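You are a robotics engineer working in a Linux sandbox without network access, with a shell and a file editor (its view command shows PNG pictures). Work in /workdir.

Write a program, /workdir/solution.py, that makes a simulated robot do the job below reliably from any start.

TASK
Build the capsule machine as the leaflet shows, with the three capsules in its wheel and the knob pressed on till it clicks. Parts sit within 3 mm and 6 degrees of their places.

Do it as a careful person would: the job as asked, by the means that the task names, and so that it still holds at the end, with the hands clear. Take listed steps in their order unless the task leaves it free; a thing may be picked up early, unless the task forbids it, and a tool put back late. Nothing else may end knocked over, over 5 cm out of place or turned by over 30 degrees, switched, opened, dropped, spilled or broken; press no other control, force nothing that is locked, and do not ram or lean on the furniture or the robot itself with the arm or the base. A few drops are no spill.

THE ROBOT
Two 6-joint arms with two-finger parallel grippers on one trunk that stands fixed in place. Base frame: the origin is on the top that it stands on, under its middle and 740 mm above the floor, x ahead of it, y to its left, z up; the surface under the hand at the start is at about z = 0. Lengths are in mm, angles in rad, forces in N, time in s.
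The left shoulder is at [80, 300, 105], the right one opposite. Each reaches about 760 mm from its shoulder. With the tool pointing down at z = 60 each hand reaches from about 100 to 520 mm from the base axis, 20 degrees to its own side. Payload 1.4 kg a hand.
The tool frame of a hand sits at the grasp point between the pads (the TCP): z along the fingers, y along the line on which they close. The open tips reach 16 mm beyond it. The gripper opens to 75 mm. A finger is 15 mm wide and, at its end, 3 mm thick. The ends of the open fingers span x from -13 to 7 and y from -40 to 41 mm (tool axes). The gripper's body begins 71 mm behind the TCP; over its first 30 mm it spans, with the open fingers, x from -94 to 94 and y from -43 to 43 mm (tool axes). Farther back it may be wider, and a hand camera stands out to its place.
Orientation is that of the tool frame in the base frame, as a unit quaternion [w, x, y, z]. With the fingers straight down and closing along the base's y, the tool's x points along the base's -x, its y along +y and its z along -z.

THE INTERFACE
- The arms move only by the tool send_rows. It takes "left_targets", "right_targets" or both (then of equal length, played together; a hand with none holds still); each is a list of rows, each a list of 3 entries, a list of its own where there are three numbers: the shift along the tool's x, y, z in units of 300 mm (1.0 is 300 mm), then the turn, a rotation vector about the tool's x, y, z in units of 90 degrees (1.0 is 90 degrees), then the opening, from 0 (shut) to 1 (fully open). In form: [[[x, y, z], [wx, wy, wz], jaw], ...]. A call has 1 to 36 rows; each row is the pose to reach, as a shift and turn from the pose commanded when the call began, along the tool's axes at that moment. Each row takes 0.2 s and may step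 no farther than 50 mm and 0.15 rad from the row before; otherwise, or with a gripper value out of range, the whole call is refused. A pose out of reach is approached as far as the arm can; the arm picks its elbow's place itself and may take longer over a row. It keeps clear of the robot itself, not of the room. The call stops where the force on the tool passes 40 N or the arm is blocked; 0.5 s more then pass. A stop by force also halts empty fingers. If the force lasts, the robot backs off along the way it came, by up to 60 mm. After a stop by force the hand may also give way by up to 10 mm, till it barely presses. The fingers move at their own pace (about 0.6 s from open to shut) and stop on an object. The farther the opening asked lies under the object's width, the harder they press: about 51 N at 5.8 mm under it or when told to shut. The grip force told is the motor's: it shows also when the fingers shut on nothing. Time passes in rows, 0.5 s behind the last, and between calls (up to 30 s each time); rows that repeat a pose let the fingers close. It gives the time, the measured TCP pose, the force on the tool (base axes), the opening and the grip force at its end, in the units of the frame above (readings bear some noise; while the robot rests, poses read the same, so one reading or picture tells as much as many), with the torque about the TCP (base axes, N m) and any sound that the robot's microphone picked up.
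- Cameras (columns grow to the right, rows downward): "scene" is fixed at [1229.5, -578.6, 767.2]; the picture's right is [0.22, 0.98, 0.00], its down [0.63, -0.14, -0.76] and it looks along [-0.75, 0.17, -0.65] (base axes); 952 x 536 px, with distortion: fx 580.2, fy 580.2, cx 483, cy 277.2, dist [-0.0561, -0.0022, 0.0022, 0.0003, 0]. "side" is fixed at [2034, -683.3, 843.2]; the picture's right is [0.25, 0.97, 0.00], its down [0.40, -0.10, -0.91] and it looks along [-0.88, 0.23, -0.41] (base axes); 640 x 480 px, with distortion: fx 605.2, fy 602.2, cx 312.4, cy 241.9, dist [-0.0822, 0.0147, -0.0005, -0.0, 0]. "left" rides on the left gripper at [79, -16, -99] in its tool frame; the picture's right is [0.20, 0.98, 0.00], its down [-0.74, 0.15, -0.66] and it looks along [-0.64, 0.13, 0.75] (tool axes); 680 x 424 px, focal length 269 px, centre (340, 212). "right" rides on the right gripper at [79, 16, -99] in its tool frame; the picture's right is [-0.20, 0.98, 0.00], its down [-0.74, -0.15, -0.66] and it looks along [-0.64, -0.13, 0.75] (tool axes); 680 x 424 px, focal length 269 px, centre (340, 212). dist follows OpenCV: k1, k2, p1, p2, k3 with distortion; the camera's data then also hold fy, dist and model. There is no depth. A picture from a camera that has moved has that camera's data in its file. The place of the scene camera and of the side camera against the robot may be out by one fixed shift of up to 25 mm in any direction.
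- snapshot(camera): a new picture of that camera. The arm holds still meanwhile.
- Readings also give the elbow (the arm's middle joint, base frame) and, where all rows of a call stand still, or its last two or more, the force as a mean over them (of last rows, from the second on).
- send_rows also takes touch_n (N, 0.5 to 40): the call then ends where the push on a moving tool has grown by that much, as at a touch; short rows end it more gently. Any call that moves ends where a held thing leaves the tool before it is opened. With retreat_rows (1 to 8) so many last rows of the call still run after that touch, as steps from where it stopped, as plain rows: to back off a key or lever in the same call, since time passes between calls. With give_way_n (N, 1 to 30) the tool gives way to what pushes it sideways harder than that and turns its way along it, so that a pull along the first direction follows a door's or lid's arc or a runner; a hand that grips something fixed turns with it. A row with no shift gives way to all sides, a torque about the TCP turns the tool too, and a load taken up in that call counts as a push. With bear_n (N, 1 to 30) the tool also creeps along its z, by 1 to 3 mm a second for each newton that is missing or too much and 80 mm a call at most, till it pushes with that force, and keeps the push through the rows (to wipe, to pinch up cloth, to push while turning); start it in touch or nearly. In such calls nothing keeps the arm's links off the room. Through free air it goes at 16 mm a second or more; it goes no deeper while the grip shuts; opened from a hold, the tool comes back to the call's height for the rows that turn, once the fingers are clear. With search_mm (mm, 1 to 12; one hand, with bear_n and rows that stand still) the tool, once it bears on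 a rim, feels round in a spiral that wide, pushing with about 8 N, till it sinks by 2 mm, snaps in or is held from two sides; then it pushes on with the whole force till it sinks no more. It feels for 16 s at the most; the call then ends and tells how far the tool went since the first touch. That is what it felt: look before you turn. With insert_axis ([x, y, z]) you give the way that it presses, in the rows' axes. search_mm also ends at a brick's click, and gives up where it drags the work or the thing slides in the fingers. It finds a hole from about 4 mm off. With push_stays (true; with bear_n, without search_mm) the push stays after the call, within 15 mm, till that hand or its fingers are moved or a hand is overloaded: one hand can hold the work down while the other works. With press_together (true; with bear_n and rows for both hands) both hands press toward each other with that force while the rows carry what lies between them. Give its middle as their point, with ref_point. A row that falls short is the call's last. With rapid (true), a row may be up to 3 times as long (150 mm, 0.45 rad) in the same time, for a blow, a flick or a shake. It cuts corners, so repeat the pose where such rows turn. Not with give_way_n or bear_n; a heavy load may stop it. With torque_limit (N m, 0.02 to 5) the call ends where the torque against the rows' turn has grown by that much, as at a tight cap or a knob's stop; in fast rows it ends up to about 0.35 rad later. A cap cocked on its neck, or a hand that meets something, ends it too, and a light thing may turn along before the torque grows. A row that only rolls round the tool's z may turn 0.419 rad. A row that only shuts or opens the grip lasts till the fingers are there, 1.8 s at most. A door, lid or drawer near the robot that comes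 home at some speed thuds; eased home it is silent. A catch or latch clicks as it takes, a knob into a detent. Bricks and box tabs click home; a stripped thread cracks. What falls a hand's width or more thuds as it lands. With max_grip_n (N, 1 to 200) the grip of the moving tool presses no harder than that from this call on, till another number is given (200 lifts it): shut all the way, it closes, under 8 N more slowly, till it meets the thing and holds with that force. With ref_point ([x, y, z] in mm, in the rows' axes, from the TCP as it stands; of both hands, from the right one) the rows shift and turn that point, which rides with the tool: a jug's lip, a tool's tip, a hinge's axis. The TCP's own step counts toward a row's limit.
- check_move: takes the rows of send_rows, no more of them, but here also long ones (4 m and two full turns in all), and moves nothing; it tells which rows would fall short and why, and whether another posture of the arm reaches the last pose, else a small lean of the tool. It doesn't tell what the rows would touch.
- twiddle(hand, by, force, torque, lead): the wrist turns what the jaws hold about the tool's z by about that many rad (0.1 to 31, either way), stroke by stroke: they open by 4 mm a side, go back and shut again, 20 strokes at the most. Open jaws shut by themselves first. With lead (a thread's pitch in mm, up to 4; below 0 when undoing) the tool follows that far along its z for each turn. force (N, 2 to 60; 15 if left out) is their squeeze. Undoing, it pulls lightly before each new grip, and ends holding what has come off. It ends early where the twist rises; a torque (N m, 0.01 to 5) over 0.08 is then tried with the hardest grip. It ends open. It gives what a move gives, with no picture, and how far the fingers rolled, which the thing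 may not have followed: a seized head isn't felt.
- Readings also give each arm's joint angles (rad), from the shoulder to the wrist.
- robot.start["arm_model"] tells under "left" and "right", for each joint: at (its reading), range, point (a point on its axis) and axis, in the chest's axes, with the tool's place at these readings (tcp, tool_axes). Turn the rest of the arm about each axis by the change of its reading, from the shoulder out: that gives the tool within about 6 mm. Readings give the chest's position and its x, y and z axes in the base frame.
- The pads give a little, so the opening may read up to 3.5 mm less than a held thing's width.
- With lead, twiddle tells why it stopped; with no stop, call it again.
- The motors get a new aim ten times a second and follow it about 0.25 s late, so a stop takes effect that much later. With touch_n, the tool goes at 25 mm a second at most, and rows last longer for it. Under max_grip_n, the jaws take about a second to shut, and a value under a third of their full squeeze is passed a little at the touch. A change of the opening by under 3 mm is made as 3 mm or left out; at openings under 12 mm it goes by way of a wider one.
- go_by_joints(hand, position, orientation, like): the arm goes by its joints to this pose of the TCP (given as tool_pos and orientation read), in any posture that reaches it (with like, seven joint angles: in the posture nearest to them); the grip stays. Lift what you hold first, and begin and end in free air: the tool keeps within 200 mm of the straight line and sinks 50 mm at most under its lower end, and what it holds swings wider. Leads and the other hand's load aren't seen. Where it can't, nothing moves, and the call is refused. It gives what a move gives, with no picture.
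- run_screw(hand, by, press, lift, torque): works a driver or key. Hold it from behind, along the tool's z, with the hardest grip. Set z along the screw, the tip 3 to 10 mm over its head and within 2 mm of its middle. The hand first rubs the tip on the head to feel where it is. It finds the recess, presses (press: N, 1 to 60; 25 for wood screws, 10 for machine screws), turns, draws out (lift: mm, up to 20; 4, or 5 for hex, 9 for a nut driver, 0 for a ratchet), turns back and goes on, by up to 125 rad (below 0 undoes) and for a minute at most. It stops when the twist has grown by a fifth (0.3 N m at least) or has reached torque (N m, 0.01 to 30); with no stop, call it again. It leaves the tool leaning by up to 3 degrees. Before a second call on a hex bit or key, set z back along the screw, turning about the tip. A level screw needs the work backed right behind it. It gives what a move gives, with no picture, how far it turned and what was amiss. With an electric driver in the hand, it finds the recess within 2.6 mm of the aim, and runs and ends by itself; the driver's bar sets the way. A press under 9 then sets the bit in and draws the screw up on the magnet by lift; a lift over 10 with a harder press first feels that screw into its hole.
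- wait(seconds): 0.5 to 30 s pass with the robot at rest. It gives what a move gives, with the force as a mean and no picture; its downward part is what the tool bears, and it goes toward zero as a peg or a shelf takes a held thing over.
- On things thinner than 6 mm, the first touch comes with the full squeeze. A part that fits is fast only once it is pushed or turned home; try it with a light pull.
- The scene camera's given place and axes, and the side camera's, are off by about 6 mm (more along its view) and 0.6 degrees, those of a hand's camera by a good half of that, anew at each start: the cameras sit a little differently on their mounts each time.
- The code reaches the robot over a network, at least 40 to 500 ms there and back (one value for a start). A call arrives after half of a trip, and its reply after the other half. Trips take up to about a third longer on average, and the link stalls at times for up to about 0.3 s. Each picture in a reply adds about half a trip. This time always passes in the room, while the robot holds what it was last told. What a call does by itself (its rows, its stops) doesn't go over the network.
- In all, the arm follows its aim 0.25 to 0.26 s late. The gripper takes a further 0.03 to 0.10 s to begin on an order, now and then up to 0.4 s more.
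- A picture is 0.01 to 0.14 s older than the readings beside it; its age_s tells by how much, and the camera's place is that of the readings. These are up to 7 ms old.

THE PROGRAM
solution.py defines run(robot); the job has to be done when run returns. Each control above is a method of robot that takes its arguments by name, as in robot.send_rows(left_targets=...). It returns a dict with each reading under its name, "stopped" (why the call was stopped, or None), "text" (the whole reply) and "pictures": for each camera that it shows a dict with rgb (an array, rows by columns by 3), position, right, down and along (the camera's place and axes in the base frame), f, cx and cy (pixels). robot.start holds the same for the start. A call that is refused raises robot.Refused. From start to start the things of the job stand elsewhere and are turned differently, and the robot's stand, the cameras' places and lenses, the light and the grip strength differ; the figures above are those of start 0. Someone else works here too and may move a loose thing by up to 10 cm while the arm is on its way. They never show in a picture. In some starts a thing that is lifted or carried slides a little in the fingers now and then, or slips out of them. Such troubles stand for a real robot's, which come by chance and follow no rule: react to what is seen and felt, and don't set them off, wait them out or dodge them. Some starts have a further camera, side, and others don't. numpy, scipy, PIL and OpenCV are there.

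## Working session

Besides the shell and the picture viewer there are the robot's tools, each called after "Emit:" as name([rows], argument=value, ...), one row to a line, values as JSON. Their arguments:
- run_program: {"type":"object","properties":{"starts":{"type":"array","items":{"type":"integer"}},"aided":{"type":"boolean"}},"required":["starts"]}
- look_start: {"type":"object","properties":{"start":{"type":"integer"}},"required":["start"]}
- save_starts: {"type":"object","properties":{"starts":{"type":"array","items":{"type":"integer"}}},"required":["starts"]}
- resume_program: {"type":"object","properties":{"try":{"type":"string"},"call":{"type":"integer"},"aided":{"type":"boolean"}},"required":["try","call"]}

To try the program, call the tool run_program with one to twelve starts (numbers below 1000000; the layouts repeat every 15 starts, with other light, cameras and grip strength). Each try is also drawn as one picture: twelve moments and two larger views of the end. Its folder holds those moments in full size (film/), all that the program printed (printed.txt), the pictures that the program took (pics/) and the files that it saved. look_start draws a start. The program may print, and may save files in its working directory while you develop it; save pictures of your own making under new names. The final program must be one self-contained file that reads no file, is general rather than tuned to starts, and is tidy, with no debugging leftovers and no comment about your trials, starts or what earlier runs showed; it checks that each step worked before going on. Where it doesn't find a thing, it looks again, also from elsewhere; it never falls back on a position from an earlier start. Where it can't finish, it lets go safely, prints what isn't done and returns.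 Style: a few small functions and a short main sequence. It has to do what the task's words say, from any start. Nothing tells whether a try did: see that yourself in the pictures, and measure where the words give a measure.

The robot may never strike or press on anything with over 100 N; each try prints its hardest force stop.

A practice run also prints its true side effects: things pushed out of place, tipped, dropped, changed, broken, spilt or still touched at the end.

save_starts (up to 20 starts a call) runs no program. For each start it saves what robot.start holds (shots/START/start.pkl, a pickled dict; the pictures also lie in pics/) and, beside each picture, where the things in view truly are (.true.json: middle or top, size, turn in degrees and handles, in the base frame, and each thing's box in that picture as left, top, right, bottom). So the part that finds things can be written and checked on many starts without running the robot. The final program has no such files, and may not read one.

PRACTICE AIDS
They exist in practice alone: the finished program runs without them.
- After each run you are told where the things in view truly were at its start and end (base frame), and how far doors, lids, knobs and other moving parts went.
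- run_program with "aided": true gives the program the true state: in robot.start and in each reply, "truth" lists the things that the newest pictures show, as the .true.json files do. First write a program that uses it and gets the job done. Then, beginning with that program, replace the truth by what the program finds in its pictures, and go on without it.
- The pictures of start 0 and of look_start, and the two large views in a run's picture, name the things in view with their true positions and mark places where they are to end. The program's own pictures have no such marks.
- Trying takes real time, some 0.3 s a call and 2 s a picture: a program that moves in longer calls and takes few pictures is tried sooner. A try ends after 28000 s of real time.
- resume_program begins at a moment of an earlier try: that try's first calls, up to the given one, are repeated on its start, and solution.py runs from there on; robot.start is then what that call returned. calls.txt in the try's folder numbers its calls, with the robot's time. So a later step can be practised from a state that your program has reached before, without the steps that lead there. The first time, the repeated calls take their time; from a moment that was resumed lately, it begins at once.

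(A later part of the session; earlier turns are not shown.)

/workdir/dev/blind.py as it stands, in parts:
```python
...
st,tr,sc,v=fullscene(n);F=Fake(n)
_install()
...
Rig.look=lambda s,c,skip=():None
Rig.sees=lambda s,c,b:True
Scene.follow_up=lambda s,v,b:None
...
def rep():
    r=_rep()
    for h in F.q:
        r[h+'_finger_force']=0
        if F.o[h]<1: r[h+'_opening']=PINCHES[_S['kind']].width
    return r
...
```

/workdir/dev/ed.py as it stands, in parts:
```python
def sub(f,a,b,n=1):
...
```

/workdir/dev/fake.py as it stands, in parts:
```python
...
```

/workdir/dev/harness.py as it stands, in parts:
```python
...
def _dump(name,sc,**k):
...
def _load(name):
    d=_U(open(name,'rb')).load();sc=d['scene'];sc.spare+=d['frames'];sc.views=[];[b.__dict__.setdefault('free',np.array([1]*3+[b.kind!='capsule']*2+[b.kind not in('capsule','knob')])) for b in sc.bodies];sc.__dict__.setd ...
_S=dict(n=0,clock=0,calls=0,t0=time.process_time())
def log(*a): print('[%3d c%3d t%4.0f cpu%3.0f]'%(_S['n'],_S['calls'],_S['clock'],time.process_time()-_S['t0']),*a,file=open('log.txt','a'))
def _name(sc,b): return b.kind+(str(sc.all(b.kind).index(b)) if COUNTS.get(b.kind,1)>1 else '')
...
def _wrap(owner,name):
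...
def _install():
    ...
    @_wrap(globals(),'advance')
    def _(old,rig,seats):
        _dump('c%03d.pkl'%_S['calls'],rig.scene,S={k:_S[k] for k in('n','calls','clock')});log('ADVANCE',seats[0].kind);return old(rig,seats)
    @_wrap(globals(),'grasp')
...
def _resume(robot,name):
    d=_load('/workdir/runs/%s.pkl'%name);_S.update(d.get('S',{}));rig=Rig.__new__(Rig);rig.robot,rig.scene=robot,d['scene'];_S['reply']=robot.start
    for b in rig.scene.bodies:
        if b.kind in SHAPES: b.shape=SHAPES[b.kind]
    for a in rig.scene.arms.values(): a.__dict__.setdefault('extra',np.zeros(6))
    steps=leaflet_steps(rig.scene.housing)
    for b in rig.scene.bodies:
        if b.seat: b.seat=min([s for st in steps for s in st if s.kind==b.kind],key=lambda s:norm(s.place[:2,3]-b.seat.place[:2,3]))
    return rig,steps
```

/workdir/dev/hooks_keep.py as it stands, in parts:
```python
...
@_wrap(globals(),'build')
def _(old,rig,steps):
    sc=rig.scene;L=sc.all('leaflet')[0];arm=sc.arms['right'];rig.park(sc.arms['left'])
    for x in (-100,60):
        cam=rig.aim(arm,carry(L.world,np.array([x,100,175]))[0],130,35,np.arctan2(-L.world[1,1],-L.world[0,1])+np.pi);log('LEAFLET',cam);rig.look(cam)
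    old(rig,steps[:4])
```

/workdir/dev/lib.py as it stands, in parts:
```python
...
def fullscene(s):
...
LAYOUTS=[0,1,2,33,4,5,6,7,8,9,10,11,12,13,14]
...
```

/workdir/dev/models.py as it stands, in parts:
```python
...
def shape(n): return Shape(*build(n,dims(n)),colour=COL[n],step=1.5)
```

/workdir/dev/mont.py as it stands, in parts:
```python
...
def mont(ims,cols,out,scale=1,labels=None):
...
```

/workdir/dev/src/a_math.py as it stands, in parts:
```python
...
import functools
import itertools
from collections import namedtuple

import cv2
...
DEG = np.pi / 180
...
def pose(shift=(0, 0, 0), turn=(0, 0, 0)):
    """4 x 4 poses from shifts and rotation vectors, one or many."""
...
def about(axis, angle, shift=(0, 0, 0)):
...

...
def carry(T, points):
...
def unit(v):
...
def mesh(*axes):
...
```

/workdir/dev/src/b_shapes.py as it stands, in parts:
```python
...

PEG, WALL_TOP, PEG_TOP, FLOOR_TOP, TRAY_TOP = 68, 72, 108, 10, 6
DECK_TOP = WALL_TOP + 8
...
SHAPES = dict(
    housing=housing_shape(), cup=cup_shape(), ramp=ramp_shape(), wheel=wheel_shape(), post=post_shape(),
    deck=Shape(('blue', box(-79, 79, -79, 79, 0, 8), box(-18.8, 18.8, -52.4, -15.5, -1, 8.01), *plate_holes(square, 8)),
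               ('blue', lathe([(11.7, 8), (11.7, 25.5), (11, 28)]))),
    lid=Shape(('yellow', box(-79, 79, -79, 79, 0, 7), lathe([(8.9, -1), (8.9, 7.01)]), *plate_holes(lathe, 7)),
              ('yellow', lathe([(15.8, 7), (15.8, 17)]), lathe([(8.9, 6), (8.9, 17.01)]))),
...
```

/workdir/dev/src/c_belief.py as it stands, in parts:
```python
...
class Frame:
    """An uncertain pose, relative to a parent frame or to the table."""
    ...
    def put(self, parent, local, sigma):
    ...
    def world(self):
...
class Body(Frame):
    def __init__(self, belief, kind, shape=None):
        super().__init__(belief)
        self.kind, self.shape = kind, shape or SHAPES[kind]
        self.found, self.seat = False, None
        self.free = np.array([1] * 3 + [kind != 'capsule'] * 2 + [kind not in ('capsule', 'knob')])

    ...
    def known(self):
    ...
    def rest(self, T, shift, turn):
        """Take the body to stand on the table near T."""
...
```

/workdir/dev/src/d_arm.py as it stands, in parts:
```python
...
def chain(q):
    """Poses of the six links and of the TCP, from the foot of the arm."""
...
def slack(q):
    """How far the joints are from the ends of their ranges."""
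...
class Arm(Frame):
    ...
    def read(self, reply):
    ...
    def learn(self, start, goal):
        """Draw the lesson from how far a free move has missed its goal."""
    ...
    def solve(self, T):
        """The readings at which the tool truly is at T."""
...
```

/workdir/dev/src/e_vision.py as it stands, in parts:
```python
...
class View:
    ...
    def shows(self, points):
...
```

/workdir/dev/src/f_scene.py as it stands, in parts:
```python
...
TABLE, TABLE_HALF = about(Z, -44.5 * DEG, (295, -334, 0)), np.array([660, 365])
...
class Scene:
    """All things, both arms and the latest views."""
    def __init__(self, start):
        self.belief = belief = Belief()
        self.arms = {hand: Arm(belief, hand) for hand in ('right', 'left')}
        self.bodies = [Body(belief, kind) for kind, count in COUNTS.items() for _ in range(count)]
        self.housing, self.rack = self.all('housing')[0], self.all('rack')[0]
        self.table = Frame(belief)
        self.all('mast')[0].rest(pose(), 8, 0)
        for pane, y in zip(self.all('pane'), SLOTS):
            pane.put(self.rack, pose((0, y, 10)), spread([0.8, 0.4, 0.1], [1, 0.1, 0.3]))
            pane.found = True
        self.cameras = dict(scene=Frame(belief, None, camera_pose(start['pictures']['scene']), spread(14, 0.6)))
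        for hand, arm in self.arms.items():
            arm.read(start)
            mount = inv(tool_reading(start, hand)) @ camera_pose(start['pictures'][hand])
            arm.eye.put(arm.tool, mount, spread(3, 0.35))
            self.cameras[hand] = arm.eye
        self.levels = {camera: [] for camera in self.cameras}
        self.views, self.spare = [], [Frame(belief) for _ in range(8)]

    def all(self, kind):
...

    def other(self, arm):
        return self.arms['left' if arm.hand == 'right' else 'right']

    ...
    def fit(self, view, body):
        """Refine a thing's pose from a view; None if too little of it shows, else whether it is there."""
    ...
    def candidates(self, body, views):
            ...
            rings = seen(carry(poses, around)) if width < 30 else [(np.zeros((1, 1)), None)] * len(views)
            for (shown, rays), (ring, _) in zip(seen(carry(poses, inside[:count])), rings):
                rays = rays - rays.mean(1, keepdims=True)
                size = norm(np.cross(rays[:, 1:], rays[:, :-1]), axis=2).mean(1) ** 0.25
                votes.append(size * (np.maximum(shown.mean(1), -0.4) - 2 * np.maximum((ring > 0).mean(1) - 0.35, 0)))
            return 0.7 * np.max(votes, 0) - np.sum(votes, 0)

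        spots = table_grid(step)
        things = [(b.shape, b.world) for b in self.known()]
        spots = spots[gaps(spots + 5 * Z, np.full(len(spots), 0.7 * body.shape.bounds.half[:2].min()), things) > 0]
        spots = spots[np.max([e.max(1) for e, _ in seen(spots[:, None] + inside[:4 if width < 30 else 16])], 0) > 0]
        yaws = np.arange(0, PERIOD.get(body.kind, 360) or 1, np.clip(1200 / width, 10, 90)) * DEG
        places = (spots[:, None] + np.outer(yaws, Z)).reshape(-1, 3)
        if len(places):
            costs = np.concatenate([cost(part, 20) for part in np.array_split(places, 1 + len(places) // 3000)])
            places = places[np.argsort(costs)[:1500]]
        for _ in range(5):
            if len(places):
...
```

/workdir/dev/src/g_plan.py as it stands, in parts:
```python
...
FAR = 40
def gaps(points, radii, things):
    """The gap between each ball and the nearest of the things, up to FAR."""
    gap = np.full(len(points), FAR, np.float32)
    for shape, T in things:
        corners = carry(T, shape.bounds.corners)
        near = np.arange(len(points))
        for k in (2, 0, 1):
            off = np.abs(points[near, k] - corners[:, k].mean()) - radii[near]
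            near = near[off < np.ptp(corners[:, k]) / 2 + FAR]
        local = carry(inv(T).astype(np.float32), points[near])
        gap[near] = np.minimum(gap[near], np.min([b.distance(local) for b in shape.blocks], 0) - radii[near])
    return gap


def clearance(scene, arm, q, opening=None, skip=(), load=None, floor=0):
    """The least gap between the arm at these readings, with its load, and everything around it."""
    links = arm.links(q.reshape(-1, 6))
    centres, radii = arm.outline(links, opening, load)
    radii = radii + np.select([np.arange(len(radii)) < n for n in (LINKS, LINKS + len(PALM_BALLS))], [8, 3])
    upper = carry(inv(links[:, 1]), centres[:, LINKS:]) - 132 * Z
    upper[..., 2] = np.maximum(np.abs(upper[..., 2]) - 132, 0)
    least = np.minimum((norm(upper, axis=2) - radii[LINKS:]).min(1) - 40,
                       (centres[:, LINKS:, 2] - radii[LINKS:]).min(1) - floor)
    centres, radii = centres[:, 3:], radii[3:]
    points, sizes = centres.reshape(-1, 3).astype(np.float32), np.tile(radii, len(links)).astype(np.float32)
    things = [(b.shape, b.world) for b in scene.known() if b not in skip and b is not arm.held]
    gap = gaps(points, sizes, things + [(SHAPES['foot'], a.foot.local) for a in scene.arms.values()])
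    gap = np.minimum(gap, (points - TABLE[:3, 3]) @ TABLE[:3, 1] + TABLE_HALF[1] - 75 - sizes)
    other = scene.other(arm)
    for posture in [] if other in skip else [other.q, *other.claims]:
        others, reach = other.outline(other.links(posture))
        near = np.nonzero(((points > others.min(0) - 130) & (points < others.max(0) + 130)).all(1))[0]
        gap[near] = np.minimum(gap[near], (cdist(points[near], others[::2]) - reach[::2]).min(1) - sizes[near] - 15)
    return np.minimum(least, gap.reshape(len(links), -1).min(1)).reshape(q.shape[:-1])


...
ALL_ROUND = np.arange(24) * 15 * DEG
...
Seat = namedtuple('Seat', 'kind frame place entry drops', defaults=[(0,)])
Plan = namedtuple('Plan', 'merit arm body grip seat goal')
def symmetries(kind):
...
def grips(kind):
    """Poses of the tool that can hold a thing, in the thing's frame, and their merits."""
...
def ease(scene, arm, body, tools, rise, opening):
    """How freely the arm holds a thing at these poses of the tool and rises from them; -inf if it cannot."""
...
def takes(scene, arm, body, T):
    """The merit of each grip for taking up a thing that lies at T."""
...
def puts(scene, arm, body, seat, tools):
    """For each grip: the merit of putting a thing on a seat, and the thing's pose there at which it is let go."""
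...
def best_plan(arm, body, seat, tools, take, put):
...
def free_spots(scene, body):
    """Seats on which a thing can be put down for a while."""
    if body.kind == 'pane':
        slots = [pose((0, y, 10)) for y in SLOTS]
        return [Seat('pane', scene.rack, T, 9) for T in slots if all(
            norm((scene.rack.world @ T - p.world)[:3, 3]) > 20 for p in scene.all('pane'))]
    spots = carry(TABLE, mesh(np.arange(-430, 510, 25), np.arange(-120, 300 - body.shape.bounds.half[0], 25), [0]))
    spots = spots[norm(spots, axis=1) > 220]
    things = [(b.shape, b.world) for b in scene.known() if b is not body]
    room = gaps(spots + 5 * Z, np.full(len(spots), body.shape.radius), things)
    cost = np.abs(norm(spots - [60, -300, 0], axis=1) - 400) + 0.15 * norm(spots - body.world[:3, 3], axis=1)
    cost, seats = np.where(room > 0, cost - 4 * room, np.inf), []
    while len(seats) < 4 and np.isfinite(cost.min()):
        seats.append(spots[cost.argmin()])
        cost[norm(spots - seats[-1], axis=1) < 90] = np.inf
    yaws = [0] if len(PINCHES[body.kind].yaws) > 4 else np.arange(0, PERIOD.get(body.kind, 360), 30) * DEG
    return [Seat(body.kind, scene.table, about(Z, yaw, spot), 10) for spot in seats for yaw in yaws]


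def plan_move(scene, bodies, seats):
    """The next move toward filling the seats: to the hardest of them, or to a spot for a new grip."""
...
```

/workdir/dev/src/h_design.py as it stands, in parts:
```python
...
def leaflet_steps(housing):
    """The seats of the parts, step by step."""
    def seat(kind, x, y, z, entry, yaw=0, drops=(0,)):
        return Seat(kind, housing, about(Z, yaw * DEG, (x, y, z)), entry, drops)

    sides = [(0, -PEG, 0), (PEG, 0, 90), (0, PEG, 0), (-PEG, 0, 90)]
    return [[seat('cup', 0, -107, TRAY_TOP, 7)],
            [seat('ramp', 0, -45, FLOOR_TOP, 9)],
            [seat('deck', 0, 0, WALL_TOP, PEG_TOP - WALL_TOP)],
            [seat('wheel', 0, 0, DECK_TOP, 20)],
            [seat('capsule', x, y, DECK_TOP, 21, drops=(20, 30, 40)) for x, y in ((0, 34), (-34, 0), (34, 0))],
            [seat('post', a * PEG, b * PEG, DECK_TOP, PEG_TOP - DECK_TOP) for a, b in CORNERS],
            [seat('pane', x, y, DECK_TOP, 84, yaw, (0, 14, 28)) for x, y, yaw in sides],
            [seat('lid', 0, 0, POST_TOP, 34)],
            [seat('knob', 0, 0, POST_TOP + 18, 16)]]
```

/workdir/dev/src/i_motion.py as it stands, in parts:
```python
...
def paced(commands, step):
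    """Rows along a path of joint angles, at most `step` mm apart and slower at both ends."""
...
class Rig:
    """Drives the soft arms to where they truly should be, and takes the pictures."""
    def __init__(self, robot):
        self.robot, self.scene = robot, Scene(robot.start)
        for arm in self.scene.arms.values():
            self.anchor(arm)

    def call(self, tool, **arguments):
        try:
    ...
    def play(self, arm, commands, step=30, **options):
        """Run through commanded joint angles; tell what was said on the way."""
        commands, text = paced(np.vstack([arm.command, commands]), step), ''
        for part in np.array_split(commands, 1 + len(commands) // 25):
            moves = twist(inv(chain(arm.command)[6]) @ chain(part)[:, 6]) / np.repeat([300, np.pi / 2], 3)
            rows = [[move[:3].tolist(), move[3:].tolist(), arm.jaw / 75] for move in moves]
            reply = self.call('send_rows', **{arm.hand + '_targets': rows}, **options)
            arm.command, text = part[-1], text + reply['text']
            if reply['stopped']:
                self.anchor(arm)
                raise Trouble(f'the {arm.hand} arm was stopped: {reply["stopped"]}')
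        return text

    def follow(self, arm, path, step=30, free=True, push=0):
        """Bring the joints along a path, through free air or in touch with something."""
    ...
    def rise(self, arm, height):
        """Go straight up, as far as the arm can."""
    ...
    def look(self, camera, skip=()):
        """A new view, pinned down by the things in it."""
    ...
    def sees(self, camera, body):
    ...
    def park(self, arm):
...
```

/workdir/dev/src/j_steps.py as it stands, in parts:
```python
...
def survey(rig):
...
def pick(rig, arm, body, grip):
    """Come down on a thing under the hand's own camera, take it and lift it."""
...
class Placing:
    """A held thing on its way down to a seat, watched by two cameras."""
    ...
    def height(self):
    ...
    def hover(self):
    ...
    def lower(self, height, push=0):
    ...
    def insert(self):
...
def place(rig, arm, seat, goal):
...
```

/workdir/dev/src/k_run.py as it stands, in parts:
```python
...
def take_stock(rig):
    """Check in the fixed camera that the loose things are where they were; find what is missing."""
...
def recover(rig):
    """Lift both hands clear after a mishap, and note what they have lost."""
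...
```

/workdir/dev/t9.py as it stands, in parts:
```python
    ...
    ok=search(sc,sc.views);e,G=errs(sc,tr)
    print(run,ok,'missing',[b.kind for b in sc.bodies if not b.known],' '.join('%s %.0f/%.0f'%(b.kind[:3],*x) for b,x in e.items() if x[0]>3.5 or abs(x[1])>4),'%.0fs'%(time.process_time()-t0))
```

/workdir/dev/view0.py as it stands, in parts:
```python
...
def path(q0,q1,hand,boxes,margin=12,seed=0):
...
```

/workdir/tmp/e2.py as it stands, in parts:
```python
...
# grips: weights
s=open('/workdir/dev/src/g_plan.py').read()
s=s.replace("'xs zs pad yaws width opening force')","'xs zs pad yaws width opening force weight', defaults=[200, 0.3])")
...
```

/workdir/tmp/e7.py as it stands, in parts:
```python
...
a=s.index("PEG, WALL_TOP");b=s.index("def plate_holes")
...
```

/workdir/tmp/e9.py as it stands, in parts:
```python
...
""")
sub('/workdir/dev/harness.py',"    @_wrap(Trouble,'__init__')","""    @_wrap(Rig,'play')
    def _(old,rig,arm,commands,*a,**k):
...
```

```bash
cd /workdir && python - <<'E'
import sys; sys.path.insert(0,'dev')
from ed import sub
sub('f',"self.views, self.spare = [], [Frame(belief) for _ in range(8)]","self.views, self.spare, self.foreseen = [], [Frame(belief) for _ in range(8)], []")
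sub('f',"""    def other(self, arm):""","""    def obstacles(self, *skip):
        return [(b.shape, b.world) for b in self.known() if b not in skip] + self.foreseen

    def other(self, arm):""")
sub('f',"""        things = [(b.shape, b.world) for b in self.known()]
        spots = spots[gaps(spots + 5 * Z, np.full(len(spots), 0.7 * body.shape.bounds.half[:2].min()), things) > 0]""",
"""        spots = spots[gaps(spots + 5 * Z, 0.7 * body.shape.bounds.half[:2].min(), self.obstacles()) > 0]""")
sub('g',"gap = np.full(len(points), FAR, np.float32)","gap, radii = np.full(len(points), FAR, np.float32), np.broadcast_to(radii, len(points))")
sub('g',"""    things = [(b.shape, b.world) for b in scene.known() if b not in skip and b is not arm.held]
    gap = gaps(points, sizes, things + [(SHAPES['foot'], a.foot.local) for a in scene.arms.values()])""",
"""    feet = [(SHAPES['foot'], a.foot.local) for a in scene.arms.values()]
    gap = gaps(points, sizes, scene.obstacles(arm.held, *skip) + feet)""")
sub('g',"""    things = [(b.shape, b.world) for b in scene.known() if b is not body]
    room = gaps(spots + 5 * Z, np.full(len(spots), body.shape.radius), things)""","""    room = gaps(spots + 5 * Z, body.shape.radius, scene.obstacles(body))""")
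open('dev/src/g_plan.py','a').write('''

def awkward(scene, body, steps):
    """Whether a loose thing will be hard to take once the steps before its own are done."""
    earlier = itertools.takewhile(lambda seat: seat.kind != body.kind, itertools.chain(*steps))
    scene.foreseen = [(SHAPES[seat.kind], seat.frame.world @ seat.place) for seat in earlier]
    merit = max(takes(scene, arm, body, body.world).max() for arm in scene.arms.values())
    scene.foreseen = []
    return merit < 12


def plan_nearer(scene, arm, body):
    """A move that brings a thing to a free spot in easy reach."""
    tools = inv(body.local)[None] if arm.held else grips(body.kind)[0]
    take = np.zeros(1) if arm.held else takes(scene, arm, body, body.world)
    plans = [best_plan(arm, body, spot, tools, take, puts(scene, arm, body, spot, tools))
             for spot in free_spots(scene, body)]
    return max((plan for plan in plans if np.isfinite(plan.merit)), key=lambda plan: plan.merit, default=None)


def plan_rake(scene, arm, wheel, capsule):
    """A grip on the wheel, and the poses through which it draws a capsule nearer in one of its pockets."""
    tools = inv(wheel.local)[None] if arm.held else grips('wheel')[0]
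    take = np.zeros(1) if arm.held else takes(scene, arm, wheel, wheel.world)
    foot, spot = arm.foot.local[:3, 3] * [1, 1, 0], capsule.world[:3, 3] * [1, 1, 0]
    things, plans = scene.obstacles(wheel, capsule), []
    inward, aside, bulge = mesh(np.arange(-20, 120, 25), np.arange(-6, 7) * 0.07, [-0.12, 0, 0.12]).T[..., None]
    t = np.linspace(0, 1, 14)
    shifts = ((norm(spot - foot) - 560 + inward) * t)[..., None] * unit(foot - spot)
    drags = about(Z, aside * t + bulge * np.sin(np.pi * t), foot) @ pose(shifts - foot)
    worth = (0.3 * gaps(carry(drags[:, -1], spot[None] + 15 * Z)[:, 0], 40, things)
             + 0.1 * np.minimum(inward[:, 0], 50) - 6 * np.abs(aside[:, 0]) - 20 * np.abs(bulge[:, 0]))
    for cover in about(Z, ALL_ROUND, spot) @ pose((-POCKET, 0, 7)):
        turned = cover @ symmetries('wheel')
        merit = take[:, None] + ease(scene, arm, wheel, turned @ tools[:, None], 30, 16)
        k, j = np.unravel_index(merit.argmax(), merit.shape)
        if np.isfinite(merit[k, j]):
            paths = drags @ turned[j]
            q = arm.solve(paths @ tools[k])
            room = gaps(paths[..., :3, 3].reshape(-1, 3), 55, things).reshape(len(paths), -1).min(1)
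            score = np.where((room > 3) & (slack(q).min(1) > 0.05), worth + np.minimum(room, 20), -np.inf)
            for i in np.argsort(-score)[:min(12, np.isfinite(score).sum())]:
                gap = clearance(scene, arm, q[i], 16, [wheel, capsule, scene.other(arm)], floor=-10).min()
                if gap > 3:
                    plans.append(Plan(merit[k, j] + score[i] + min(gap, 14), arm, wheel, tools[k], None, paths[i]))
    return max(plans, key=lambda plan: plan.merit, default=None)
''')
sub('b',"PEG, WALL_TOP, PEG_TOP, FLOOR_TOP, TRAY_TOP = 68, 72, 108, 10, 6","PEG, POCKET, WALL_TOP, PEG_TOP, FLOOR_TOP, TRAY_TOP = 68, 34, 72, 108, 10, 6")
sub('h',"[seat('capsule', x, y, DECK_TOP, 21, drops=(20, 30, 40)) for x, y in ((0, 34), (-34, 0), (34, 0))],",
"[seat('capsule', x * POCKET, y * POCKET, DECK_TOP, 21, 0, (20, 30, 40)) for x, y in ((0, 1), (-1, 0), (1, 0))],")
sub('c',"self.found, self.seat = False, None","self.found, self.seat, self.fetches = False, None, 0")
sub('i',"self.robot, self.scene = robot, Scene(robot.start)","self.robot, self.scene, self.clicks = robot, Scene(robot.start), 0")
sub('i',"""        for arm in self.scene.arms.values():
            arm.read(reply)
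        return reply""","""        for arm in self.scene.arms.values():
            arm.read(reply)
        self.clicks += len(re.findall('heard:.*(?:snap|click)', reply['text']))
        return reply""")
sub('a',"import itertools\n","import itertools\nimport re\n")
sub('i','''        """Run through commanded joint angles; tell what was said on the way."""
        commands, text = paced(np.vstack([arm.command, commands]), step), \'\'''','''        """Run through commanded joint angles."""
        commands = paced(np.vstack([arm.command, commands]), step)''')
sub('i',"arm.command, text = part[-1], text + reply['text']","arm.command = part[-1]")
sub('i',"""{reply["stopped"]}')
        return text
""","""{reply["stopped"]}')
""")
sub('i',"text = self.play(arm, arm.commands(path, push), step)","self.play(arm, arm.commands(path, push), step)")
sub('i',"""            arm.learn(start, path[-1])
        return text
""","""            arm.learn(start, path[-1])
""")
sub('i',"""    def sees(self, camera, body):
        return self.scene.fit(self.look(camera, [body]), body)
""","""    def sees(self, camera, *bodies):
        \"\"\"Fit things in a new view; tell whether the last of them shows.\"\"\"
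        view = self.look(camera, bodies)
        return [self.scene.fit(view, body) for body in bodies][-1]
""")
sub('d',"self.opening = reply[self.hand + '_opening']","self.opening, self.force = reply[self.hand + '_opening'], np.array(reply[self.hand + '_ft_force'])")
sub('j',"""        self.mouth, self.cameras, self.aside = max(seat.entry - self.drop, 0), [arm.hand], np.zeros(2)
""","""        self.mouth, self.aside = max(seat.entry - self.drop, 0), np.zeros(2)
        self.cameras, self.watched, self.clicks = [arm.hand], [self.body], rig.clicks
""")
sub('j',"self.rig.sees(camera, self.body) for camera","self.rig.sees(camera, *self.watched) for camera")
sub('j',"""        if self.seat.frame is not scene.table:
            target""","""        if self.seat.frame in (scene.housing, scene.rack):
            target""")
sub('j',"        return self.rig.follow(self.arm, path, 5, False, push)","        self.rig.follow(self.arm, path, 5, False, push)")
sub('j',"""        for push in range(8, 36, 3):
            if 'click' in self.lower(max(self.height() - 1, -2), push):
                return True
        return False
""","""        for push in range(8, 50, 3):
            if self.rig.clicks == self.clicks and norm(self.arm.force) < 35:
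                self.lower(max(self.height() - 1, -2), push)
        return self.rig.clicks > self.clicks
""")
sub('j',"if self.body.kind == 'knob' and self.seat.entry > 10:","if self.body.kind == 'knob' and self.seat.frame is self.rig.scene.housing:")
open('dev/src/j_steps.py','a').write('''

def rake(rig, arm, capsule, path):
    """Lower a pocket of the held wheel over a capsule and draw it along the table."""
    wheel, cover = arm.held, inv(capsule.world) @ path[0]
    placing = Placing(rig, arm, Seat('wheel', capsule, cover, 26), cover)
    placing.cameras.append('scene')
    placing.watched.insert(0, capsule)
    placing.hover()
    placing.insert()
    capsule.fetches += 1
    capsule.rest(path[-1] @ inv(cover), 6, 0)
    rig.follow(arm, arm.solve(path @ inv(wheel.local)), 8, free=False)
    rig.rise(arm, 80)
    if not any([rig.sees(camera, capsule) for camera in placing.cameras]):
        capsule.found = False
''')
s=open('dev/src/k_run.py').read()
s=s[:s.index('def advance')]+'''def carry_out(rig, plan):
    if not plan.arm.held:
        pick(rig, plan.arm, plan.body, plan.grip)
    place(rig, plan.arm, plan.seat, plan.goal)


def fetch(rig, steps):
    """Bring nearer one of the things that would be hard to take later; tell whether there was any."""
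    scene = rig.scene
    arm, wheel = scene.arms['right'], scene.all('wheel')[0]
    for body in scene.all('lid') + scene.all('knob'):
        if arm.held is body or not arm.held and body.fetches < 2 and awkward(scene, body, steps):
            if plan := plan_nearer(scene, arm, body):
                body.fetches += 1
                carry_out(rig, plan)
                return True
    loose = [b for b in scene.all('capsule') if not b.seat and b.fetches < 3]
    for capsule in sorted(loose, key=lambda b: -norm(b.world[:3, 3] - arm.home[:3, 3])):
        if awkward(scene, capsule, steps) and (plan := plan_rake(scene, arm, wheel, capsule)):
            rake(rig, arm, capsule, plan.goal) if arm.held else pick(rig, arm, wheel, plan.grip)
            return True
    return False


def empty_seats(scene, steps):
    """The empty seats of the first step that is not done."""
    filled = [id(body.seat) for body in scene.bodies]
    return next(filter(None, ([seat for seat in step if id(seat) not in filled] for step in steps)), [])


def advance(rig, steps):
    """Make one move toward the finished machine."""
    scene = rig.scene
    take_stock(rig)
    seats = empty_seats(scene, steps)
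    if not (seats[0].kind == 'wheel' and fetch(rig, steps)):
        carry_out(rig, plan_move(scene, [b for b in scene.all(seats[0].kind) if not b.seat], seats))


def build(rig, steps):
    mishaps = 0
    while empty_seats(rig.scene, steps):
        try:
            advance(rig, steps)
        except Trouble:
            mishaps += 1
            if mishaps > 8:
                raise
            recover(rig)


def run(robot):
    rig = Rig(robot)
    survey(rig)
    build(rig, leaflet_steps(rig.scene.housing))
    for arm in rig.scene.arms.values():
        rig.park(arm)
'''
open('dev/src/k_run.py','w').write(s)
H='/workdir/dev/harness.py'
sub(H,"""    def _(old,rig,seats):
        _dump('c%03d.pkl'%_S['calls'],rig.scene,S={k:_S[k] for k in('n','calls','clock')});log('ADVANCE',seats[0].kind);return old(rig,seats)""",
"""    def _(old,rig,steps):
        _dump('c%03d.pkl'%_S['calls'],rig.scene,S={k:_S[k] for k in('n','calls','clock')});log('ADVANCE',empty_seats(rig.scene,steps)[0].kind);return old(rig,steps)
    @_wrap(globals(),'plan_rake')
    def _(old,sc,arm,w,c):
        p=old(sc,arm,w,c);R=lambda T:norm(T[:2,3]-[60,-300]);log('RAKEPLAN',_name(sc,c),'r %.0f'%R(c.world),p and 'merit %.0f tilt %.0f z %.0f from %s to %s r %.0f'%(p.merit,np.arccos(-p.grip[2,2])/DEG,p.grip[2,3],p.goal[0][:2,3].round(),p.goal[-1][:2,3].round(),R(p.goal[-1]@inv(p.goal[0])@c.world)));return p
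    @_wrap(globals(),'plan_nearer')
    def _(old,sc,arm,b):
        p=old(sc,arm,b);log('NEARER',b.kind,p and (round(p.merit),p.goal[:2,3].round()));return p""")
sub(H,"rig.robot,rig.scene=robot,d['scene'];","rig.robot,rig.scene,rig.clicks=robot,d['scene'],0;")
sub(H,"sc.__dict__.setdefault('levels',","sc.foreseen=[];[b.__dict__.setdefault('fetches',0) for b in sc.bodies];sc.__dict__.setdefault('levels',")
sub('/workdir/dev/blind.py',"Rig.sees=lambda s,c,b:True","Rig.sees=lambda s,c,*b:True\nScene.review=lambda s,v,b:True")
sub('/workdir/dev/blind.py',"r[h+'_finger_force']=0","r[h+'_finger_force']=0;r[h+'_ft_force']=[0,0,0]")
E
cat dev/blind_hooks.py; grep -n "def rep" -A12 dev/fake.py | cut -c1-200; grep -n "def pose" -A12 dev/src/a_math.py
```

```text
def blind_run(rig):
    steps=leaflet_steps(rig.scene.housing);build(rig,steps[:4]+steps[5:])
6:    def rep(s):
7-        r=dict(stopped=None,text='',clock=s.t)
8-        for h,q in s.q.items():
9-            k=s.arms[h].side;r[h+'_joint angles']=[k*q[0],q[1],0,q[2],q[3],k*q[4]+np.pi/2,k*q[5]];r[h+'_opening']=s.o[h];r[h+'_ft_force']=[0,0,0]
10-        r['text']='clock: 1';return r
11-    def go_by_joints(s,**k): return s.rep()
12-    def send_rows(s,**k):
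13-        for h in s.q:
14-            if h+'_targets' in k:
15-                T0=chain(s.q[h])[6];P=T0
16-                for a,b,j in k[h+'_targets']:
17-                    T=T0@pose(np.array(a)*300,np.array(b)*np.pi/2);d=twist(inv(P)@T);assert norm(d[:3])<50 and norm(d[3:])<.15;P=T;s.t+=.2
18-                s.q[h]=chain_angles(T);s.o[h]=j*75
34:def pose(shift=(0, 0, 0), turn=(0, 0, 0)):
35-    """4 x 4 poses from shifts and rotation vectors, one or many."""
36-    shift, turn = np.asarray(shift, float), np.asarray(turn, float)
37-    T = np.zeros(np.broadcast_shapes(shift.shape, turn.shape)[:-1] + (4, 4))
38-    T[..., :3, :3] = Rotation.from_rotvec(turn.reshape(-1, 3)).as_matrix().reshape(turn.shape + (3,))
39-    T[..., :3, 3] = shift
40-    T[..., 3, 3] = 1
41-    return T
42-
43-
44-def about(axis, angle, shift=(0, 0, 0)):
45-    return pose(shift, np.multiply.outer(angle, axis))
46-
```

```bash
cd /workdir && cat > dev/blind_hooks.py <<'E'
@_wrap(Placing,'press')
def _(old,p): return True
def blind_run(rig):
    build(rig,leaflet_steps(rig.scene.housing))
E
time (for n in 0 1 2 33 4 5 6 7 8 9 10 11 12 13 14; do echo $n; done | xargs -P2 -I{} timeout 270 python dev/blind.py {}); for n in 0 1 2 33 4 5 6 7 8 9 10 11 12 13 14; do echo "== $n"; grep -h "RAKEPLAN\|NEARER\|TROUBLE\|END\|Error" tmp/b$n/log.txt | sed -E 's/^\[[^]]*cpu *([0-9]+)\]/\1/' | cut -c1-130| uniq | head -12; done
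```

```text
== 0
6 RAKEPLAN capsule2 r 775 merit 92 tilt 88 z 104 from [ 760. -562.] to [ 481. -465.] r 480
6 RAKEPLAN capsule2 r 775 merit 73 tilt 88 z 102 from [ 760. -562.] to [ 481. -465.] r 480
7 RAKEPLAN capsule0 r 738 None
10 RAKEPLAN capsule1 r 676 merit 74 tilt 88 z 102 from [ 719. -518.] to [ 509. -614.] r 530
11 RAKEPLAN capsule0 r 738 merit 51 tilt 88 z 102 from [ 768. -419.] to [ 578. -511.] r 580
34 END []
== 1
7 RAKEPLAN capsule1 r 759 merit 91 tilt 88 z 104 from [ 751. -579.] to [ 488. -485.] r 480
8 RAKEPLAN capsule1 r 759 merit 73 tilt 88 z 102 from [ 751. -579.] to [ 488. -485.] r 480
9 RAKEPLAN capsule2 r 718 None
11 RAKEPLAN capsule0 r 675 merit 74 tilt 88 z 102 from [ 688. -529.] to [ 500. -584.] r 530
13 RAKEPLAN capsule2 r 718 merit 66 tilt 88 z 102 from [ 776. -494.] to [ 629. -503.] r 580
44 TROUBLE no place to look from for the right arm
51 END []
== 2
AttributeError: 'NoneType' object has no attribute 'tone'
1 END ['deck', 'wheel', 'lid', 'ramp', 'knob', 'cup', 'capsule', 'capsule', 'capsule', 'post', 'post', 'post', 'post', 'pane', 'pa
== 33
8 RAKEPLAN capsule1 r 701 merit 99 tilt 72 z 104 from [ 693. -569.] to [ 471. -521.] r 480
9 RAKEPLAN capsule1 r 701 merit 77 tilt 72 z 101 from [ 693. -569.] to [ 471. -521.] r 480
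38 TROUBLE no place to look from for the right arm
42 END []
== 4
11 RAKEPLAN capsule2 r 677 None
18 TROUBLE no grip brings the capsule to its place
20 TROUBLE no grip brings the capsule to its place
21 TROUBLE no grip brings the capsule to its place
22 TROUBLE no grip brings the capsule to its place
23 TROUBLE no grip brings the capsule to its place
24 TROUBLE no grip brings the capsule to its place
25 TROUBLE no grip brings the capsule to its place
26 TROUBLE no grip brings the capsule to its place
27 TROUBLE no grip brings the capsule to its place
27 END ['lid', 'knob', 'capsule', 'post', 'post', 'post', 'post', 'pane', 'pane', 'pane', 'pane']
== 5
9 RAKEPLAN capsule1 r 720 merit 88 tilt 88 z 104 from [ 771. -520.] to [ 564. -463.] r 505
10 RAKEPLAN capsule1 r 720 merit 69 tilt 88 z 101 from [ 771. -520.] to [ 564. -463.] r 505
38 TROUBLE no place to look from for the right arm
42 END []
== 6
10 RAKEPLAN capsule0 r 682 merit 94 tilt 80 z 104 from [ 758. -449.] to [ 527. -438.] r 455
12 RAKEPLAN capsule0 r 682 merit 74 tilt 80 z 102 from [ 758. -449.] to [ 527. -438.] r 455
27 TROUBLE no place to look from for the right arm
37 TROUBLE no place to look from for the right arm
40 END []
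== 7
10 RAKEPLAN capsule2 r 745 merit 97 tilt 80 z 104 from [ 743. -536.] to [ 513. -466.] r 505
12 RAKEPLAN capsule2 r 745 merit 77 tilt 80 z 101 from [ 743. -536.] to [ 513. -465.] r 505
14 RAKEPLAN capsule0 r 707 merit 78 tilt 80 z 101 from [ 655. -634.] to [ 431. -518.] r 455
17 RAKEPLAN capsule1 r 669 merit 70 tilt 80 z 101 from [ 746. -445.] to [ 578. -577.] r 555
40 TROUBLE no place to look from for the right arm
44 END []
== 8
9 RAKEPLAN capsule2 r 676 merit 94 tilt 72 z 104 from [ 722. -508.] to [ 591. -514.] r 555
12 RAKEPLAN capsule2 r 676 merit 73 tilt 72 z 102 from [ 722. -508.] to [ 591. -514.] r 555
23 TROUBLE no place to look from for the right arm
33 TROUBLE no place to look from for the right arm
37 TROUBLE no place to look from for the right arm
50 END []
== 9
10 RAKEPLAN capsule2 r 707 None
14 RAKEPLAN capsule1 r 690 merit 98 tilt 80 z 104 from [ 744. -507.] to [ 552. -495.] r 505
14 RAKEPLAN capsule2 r 707 None
16 RAKEPLAN capsule1 r 690 merit 77 tilt 80 z 102 from [ 744. -507.] to [ 552. -495.] r 505
17 RAKEPLAN capsule2 r 707 merit 43 tilt 80 z 102 from [ 741. -443.] to [ 578. -536.] r 580
28 TROUBLE no place to look from for the right arm
52 END []
== 10
10 RAKEPLAN capsule1 r 741 merit 83 tilt 88 z 104 from [ 750. -578.] to [ 504. -492.] r 480
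11 RAKEPLAN capsule1 r 741 merit 64 tilt 88 z 101 from [ 750. -578.] to [ 504. -492.] r 480
14 RAKEPLAN capsule2 r 686 merit 76 tilt 88 z 101 from [ 748. -513.] to [ 511. -595.] r 505
39 END []
== 11
8 RAKEPLAN capsule0 r 761 merit 85 tilt 80 z 104 from [ 787. -369.] to [ 466. -422.] r 455
8 RAKEPLAN capsule0 r 761 merit 64 tilt 80 z 102 from [ 787. -369.] to [ 466. -422.] r 455
33 END []
== 12
8 RAKEPLAN capsule2 r 699 merit 100 tilt 72 z 104 from [ 660. -640.] to [ 464. -541.] r 480
9 RAKEPLAN capsule2 r 699 merit 78 tilt 72 z 102 from [ 660. -640.] to [ 464. -541.] r 480
11 RAKEPLAN capsule1 r 694 merit 69 tilt 72 z 102 from [ 696. -565.] to [ 508. -619.] r 555
11 TROUBLE no grip brings the wheel to its place
12 TROUBLE no grip brings the wheel to its place
13 TROUBLE no grip brings the wheel to its place
14 TROUBLE no grip brings the wheel to its place
15 TROUBLE no grip brings the wheel to its place
15 END ['wheel', 'lid', 'knob', 'capsule', 'capsule', 'capsule', 'post', 'post', 'post', 'post', 'pane', 'pane', 'pane', 'pane']
== 13
8 RAKEPLAN capsule2 r 771 None
10 RAKEPLAN capsule0 r 766 merit 94 tilt 88 z 104 from [ 746. -556.] to [ 478. -457.] r 480
10 RAKEPLAN capsule2 r 771 None
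11 RAKEPLAN capsule0 r 766 merit 75 tilt 88 z 102 from [ 746. -556.] to [ 478. -457.] r 480
11 RAKEPLAN capsule2 r 771 None
17 TROUBLE no grip brings the capsule to its place
19 TROUBLE no grip brings the capsule to its place
20 TROUBLE no grip brings the capsule to its place
21 TROUBLE no grip brings the capsule to its place
22 TROUBLE no grip brings the capsule to its place
23 TROUBLE no grip brings the capsule to its place
24 TROUBLE no grip brings the capsule to its place
== 14
4 NEARER lid None
7 RAKEPLAN capsule2 r 724 None
14 TROUBLE no grip brings the capsule to its place
15 TROUBLE no grip brings the capsule to its place
16 TROUBLE no grip brings the capsule to its place
17 TROUBLE no grip brings the capsule to its place
19 TROUBLE no grip brings the capsule to its place
20 TROUBLE no grip brings the capsule to its place
21 TROUBLE no grip brings the capsule to its place
22 TROUBLE no grip brings the capsule to its place
23 TROUBLE no grip brings the capsule to its place
23 END ['lid', 'knob', 'capsule', 'post', 'post', 'post', 'post', 'pane', 'pane', 'pane', 'pane']
real	4m34.184s
user	8m48.162s
sys	0m4.133s
```

```bash
cd /workdir && cat > dev/top.py <<'E'
exec(open('/workdir/dev/lib.py').read())
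COL=dict(housing=(128,128,0),deck=(255,80,0),wheel=(160,0,160),lid=(0,200,230),knob=(0,0,255),capsule=(0,0,0),leaflet=(150,150,150),cup=(0,200,230),ramp=(0,120,255))
def top(sc,extra=(),k=0.36):
    im=np.full((330,470,3),255,np.uint8);I=inv(TABLE);P=lambda p:np.rint(carry(I,np.atleast_2d(p))[:,:2]*[k,-k]+[235,150]).astype(np.int32)
    cv2.polylines(im,[P(carry(TABLE,np.array([[a*660,b*365,0] for a,b in((1,1),(1,-1),(-1,-1),(-1,1))])))],True,(0,0,0))
    for r in (40,400,600,760): cv2.circle(im,tuple(P([60,-300,0])[0].tolist()),int(r*k),(210,210,210))
    cv2.circle(im,tuple(P([60,300,0])[0].tolist()),15,(210,210,210))
    for b in sc.known():
        for s in b.shape.blocks: cv2.polylines(im,[cv2.convexHull(P(carry(b.world,s.corners)))],True,COL.get(b.kind,(90,90,90)))
    for p in extra: cv2.polylines(im,[P(p)],False,(0,180,0))
    return im
if __name__=='__main__':
    ims=[]
    for a in sys.argv[1:]:
        sc=_load(a if '/' in a else sorted(glob.glob('/workdir/runs/%s/c*.pkl'%a),key=os.path.getmtime)[-1])['scene'] if '_' in a else fullscene(a)[2];ims.append(top(sc))
    mont(ims,3,'/workdir/tmp/a.png',1,sys.argv[1:])
E
python dev/top.py 4 13 14 12 0 9
```

```text
(no output)
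```

View /workdir/tmp/a.png

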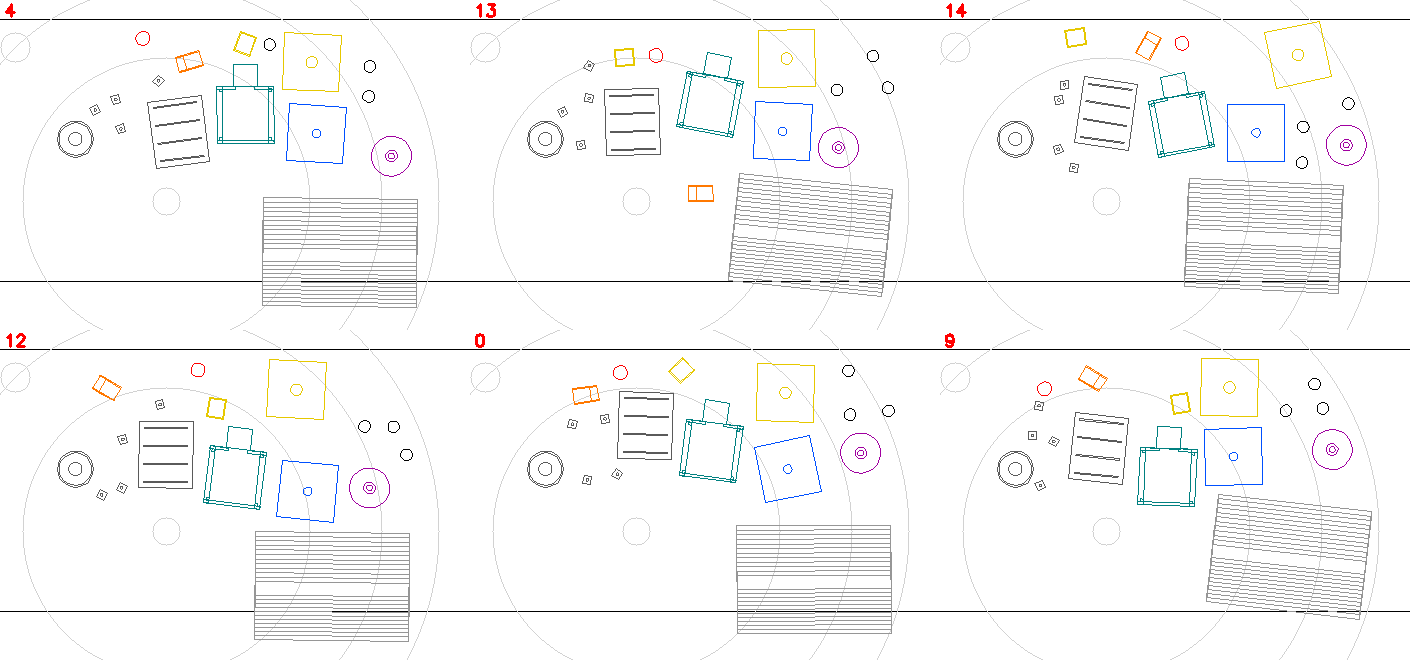

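```bash
cd /workdir && cat > tmp/k.py <<'E'
exec(open('/workdir/dev/lib.py').read())
for n in LAYOUTS:
    sc=fullscene(n)[2];steps=leaflet_steps(sc.housing);R=sc.arms['right'];o=[]
    for st in steps[:3]: sc.all(st[0].kind)[0].put(sc.housing,st[0].place,np.zeros(6))
    for kind in('lid','knob'):
        b=sc.all(kind)[0]
        if not b.found: o.append(kind+' missing');continue
        m=[]
        for k in (3,4,6,7):
            sc.foreseen=[(SHAPES[s.kind],s.frame.world@s.place) for st in steps[3:k] for s in st]
            t=takes(sc,R,b,b.world);m.append('%.0f/%.0f'%(t.max(),np.arccos(-grips(kind)[0][t.argmax()][2,2])/DEG))
        o.append('%s r%.0f %s'%(kind,norm(b.world[:2,3]-[60,-300]),' '.join(m)))
    sc.foreseen=[(SHAPES['wheel'],sc.housing.world@steps[3][0].place)]
    print(n,' | '.join(o),'| caps',['%.0f:%.0f'%(norm(b.world[:2,3]-[60,-300]),takes(sc,R,b,b.world).max()) for b in sc.all('capsule')])
E
python tmp/k.py
```

```text
0 lid r564 25/40 25/40 25/40 25/40 | knob r442 27/8 27/8 27/8 27/8 | caps ['738:-inf', '676:-inf', '775:-inf']
1 lid r573 25/40 25/40 25/40 25/40 | knob r346 20/24 20/24 20/24 20/24 | caps ['675:-inf', '759:-inf', '718:-inf']
2 lid r559 25/40 25/40 25/40 25/40 | knob missing | caps ['671:-inf', '754:-inf', '711:-inf']
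33 lid r549 25/40 25/40 25/40 25/40 | knob r522 26/24 26/24 26/24 26/24 | caps ['625:25', '701:-inf', '595:25']
4 lid r558 25/40 25/40 25/40 25/40 | knob r457 27/8 27/8 27/8 27/8 | caps ['521:26', '632:25', '677:-inf']
5 lid r586 25/40 25/40 25/40 25/40 | knob r408 27/0 27/0 27/0 27/0 | caps ['650:23', '720:-inf', '581:25']
6 lid r590 25/40 25/40 25/40 25/40 | knob r529 26/24 26/24 26/24 26/24 | caps ['682:-inf', '484:27', '567:25']
7 lid r560 25/40 25/40 25/40 25/40 | knob r457 27/8 27/8 27/8 27/8 | caps ['707:-inf', '669:-inf', '745:-inf']
8 lid r527 25/40 25/40 25/40 25/40 | knob r451 27/8 27/8 27/8 27/8 | caps ['607:25', '471:27', '676:-inf']
9 lid r525 25/40 25/40 22/48 22/48 | knob r431 25/0 25/0 25/0 25/0 | caps ['600:25', '690:-inf', '707:-inf']
10 lid r568 25/40 25/40 25/40 25/40 | knob r428 27/0 27/0 27/0 27/0 | caps ['497:26', '741:-inf', '686:-inf']
11 lid r576 25/40 25/40 25/40 25/40 | knob r419 27/0 27/0 27/8 27/8 | caps ['761:-inf', '615:25', '552:26']
12 lid r533 25/40 25/40 25/40 25/40 | knob r456 27/8 27/8 27/8 27/8 | caps ['622:24', '694:-inf', '699:-inf']
13 lid r575 25/40 25/40 25/40 25/40 | knob r408 27/0 27/0 27/0 27/0 | caps ['766:-inf', '636:24', '771:-inf']
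14 lid r669 -inf/48 -inf/48 -inf/48 -inf/48 | knob r486 27/16 27/16 27/16 27/16 | caps ['553:26', '584:25', '724:-inf']
```

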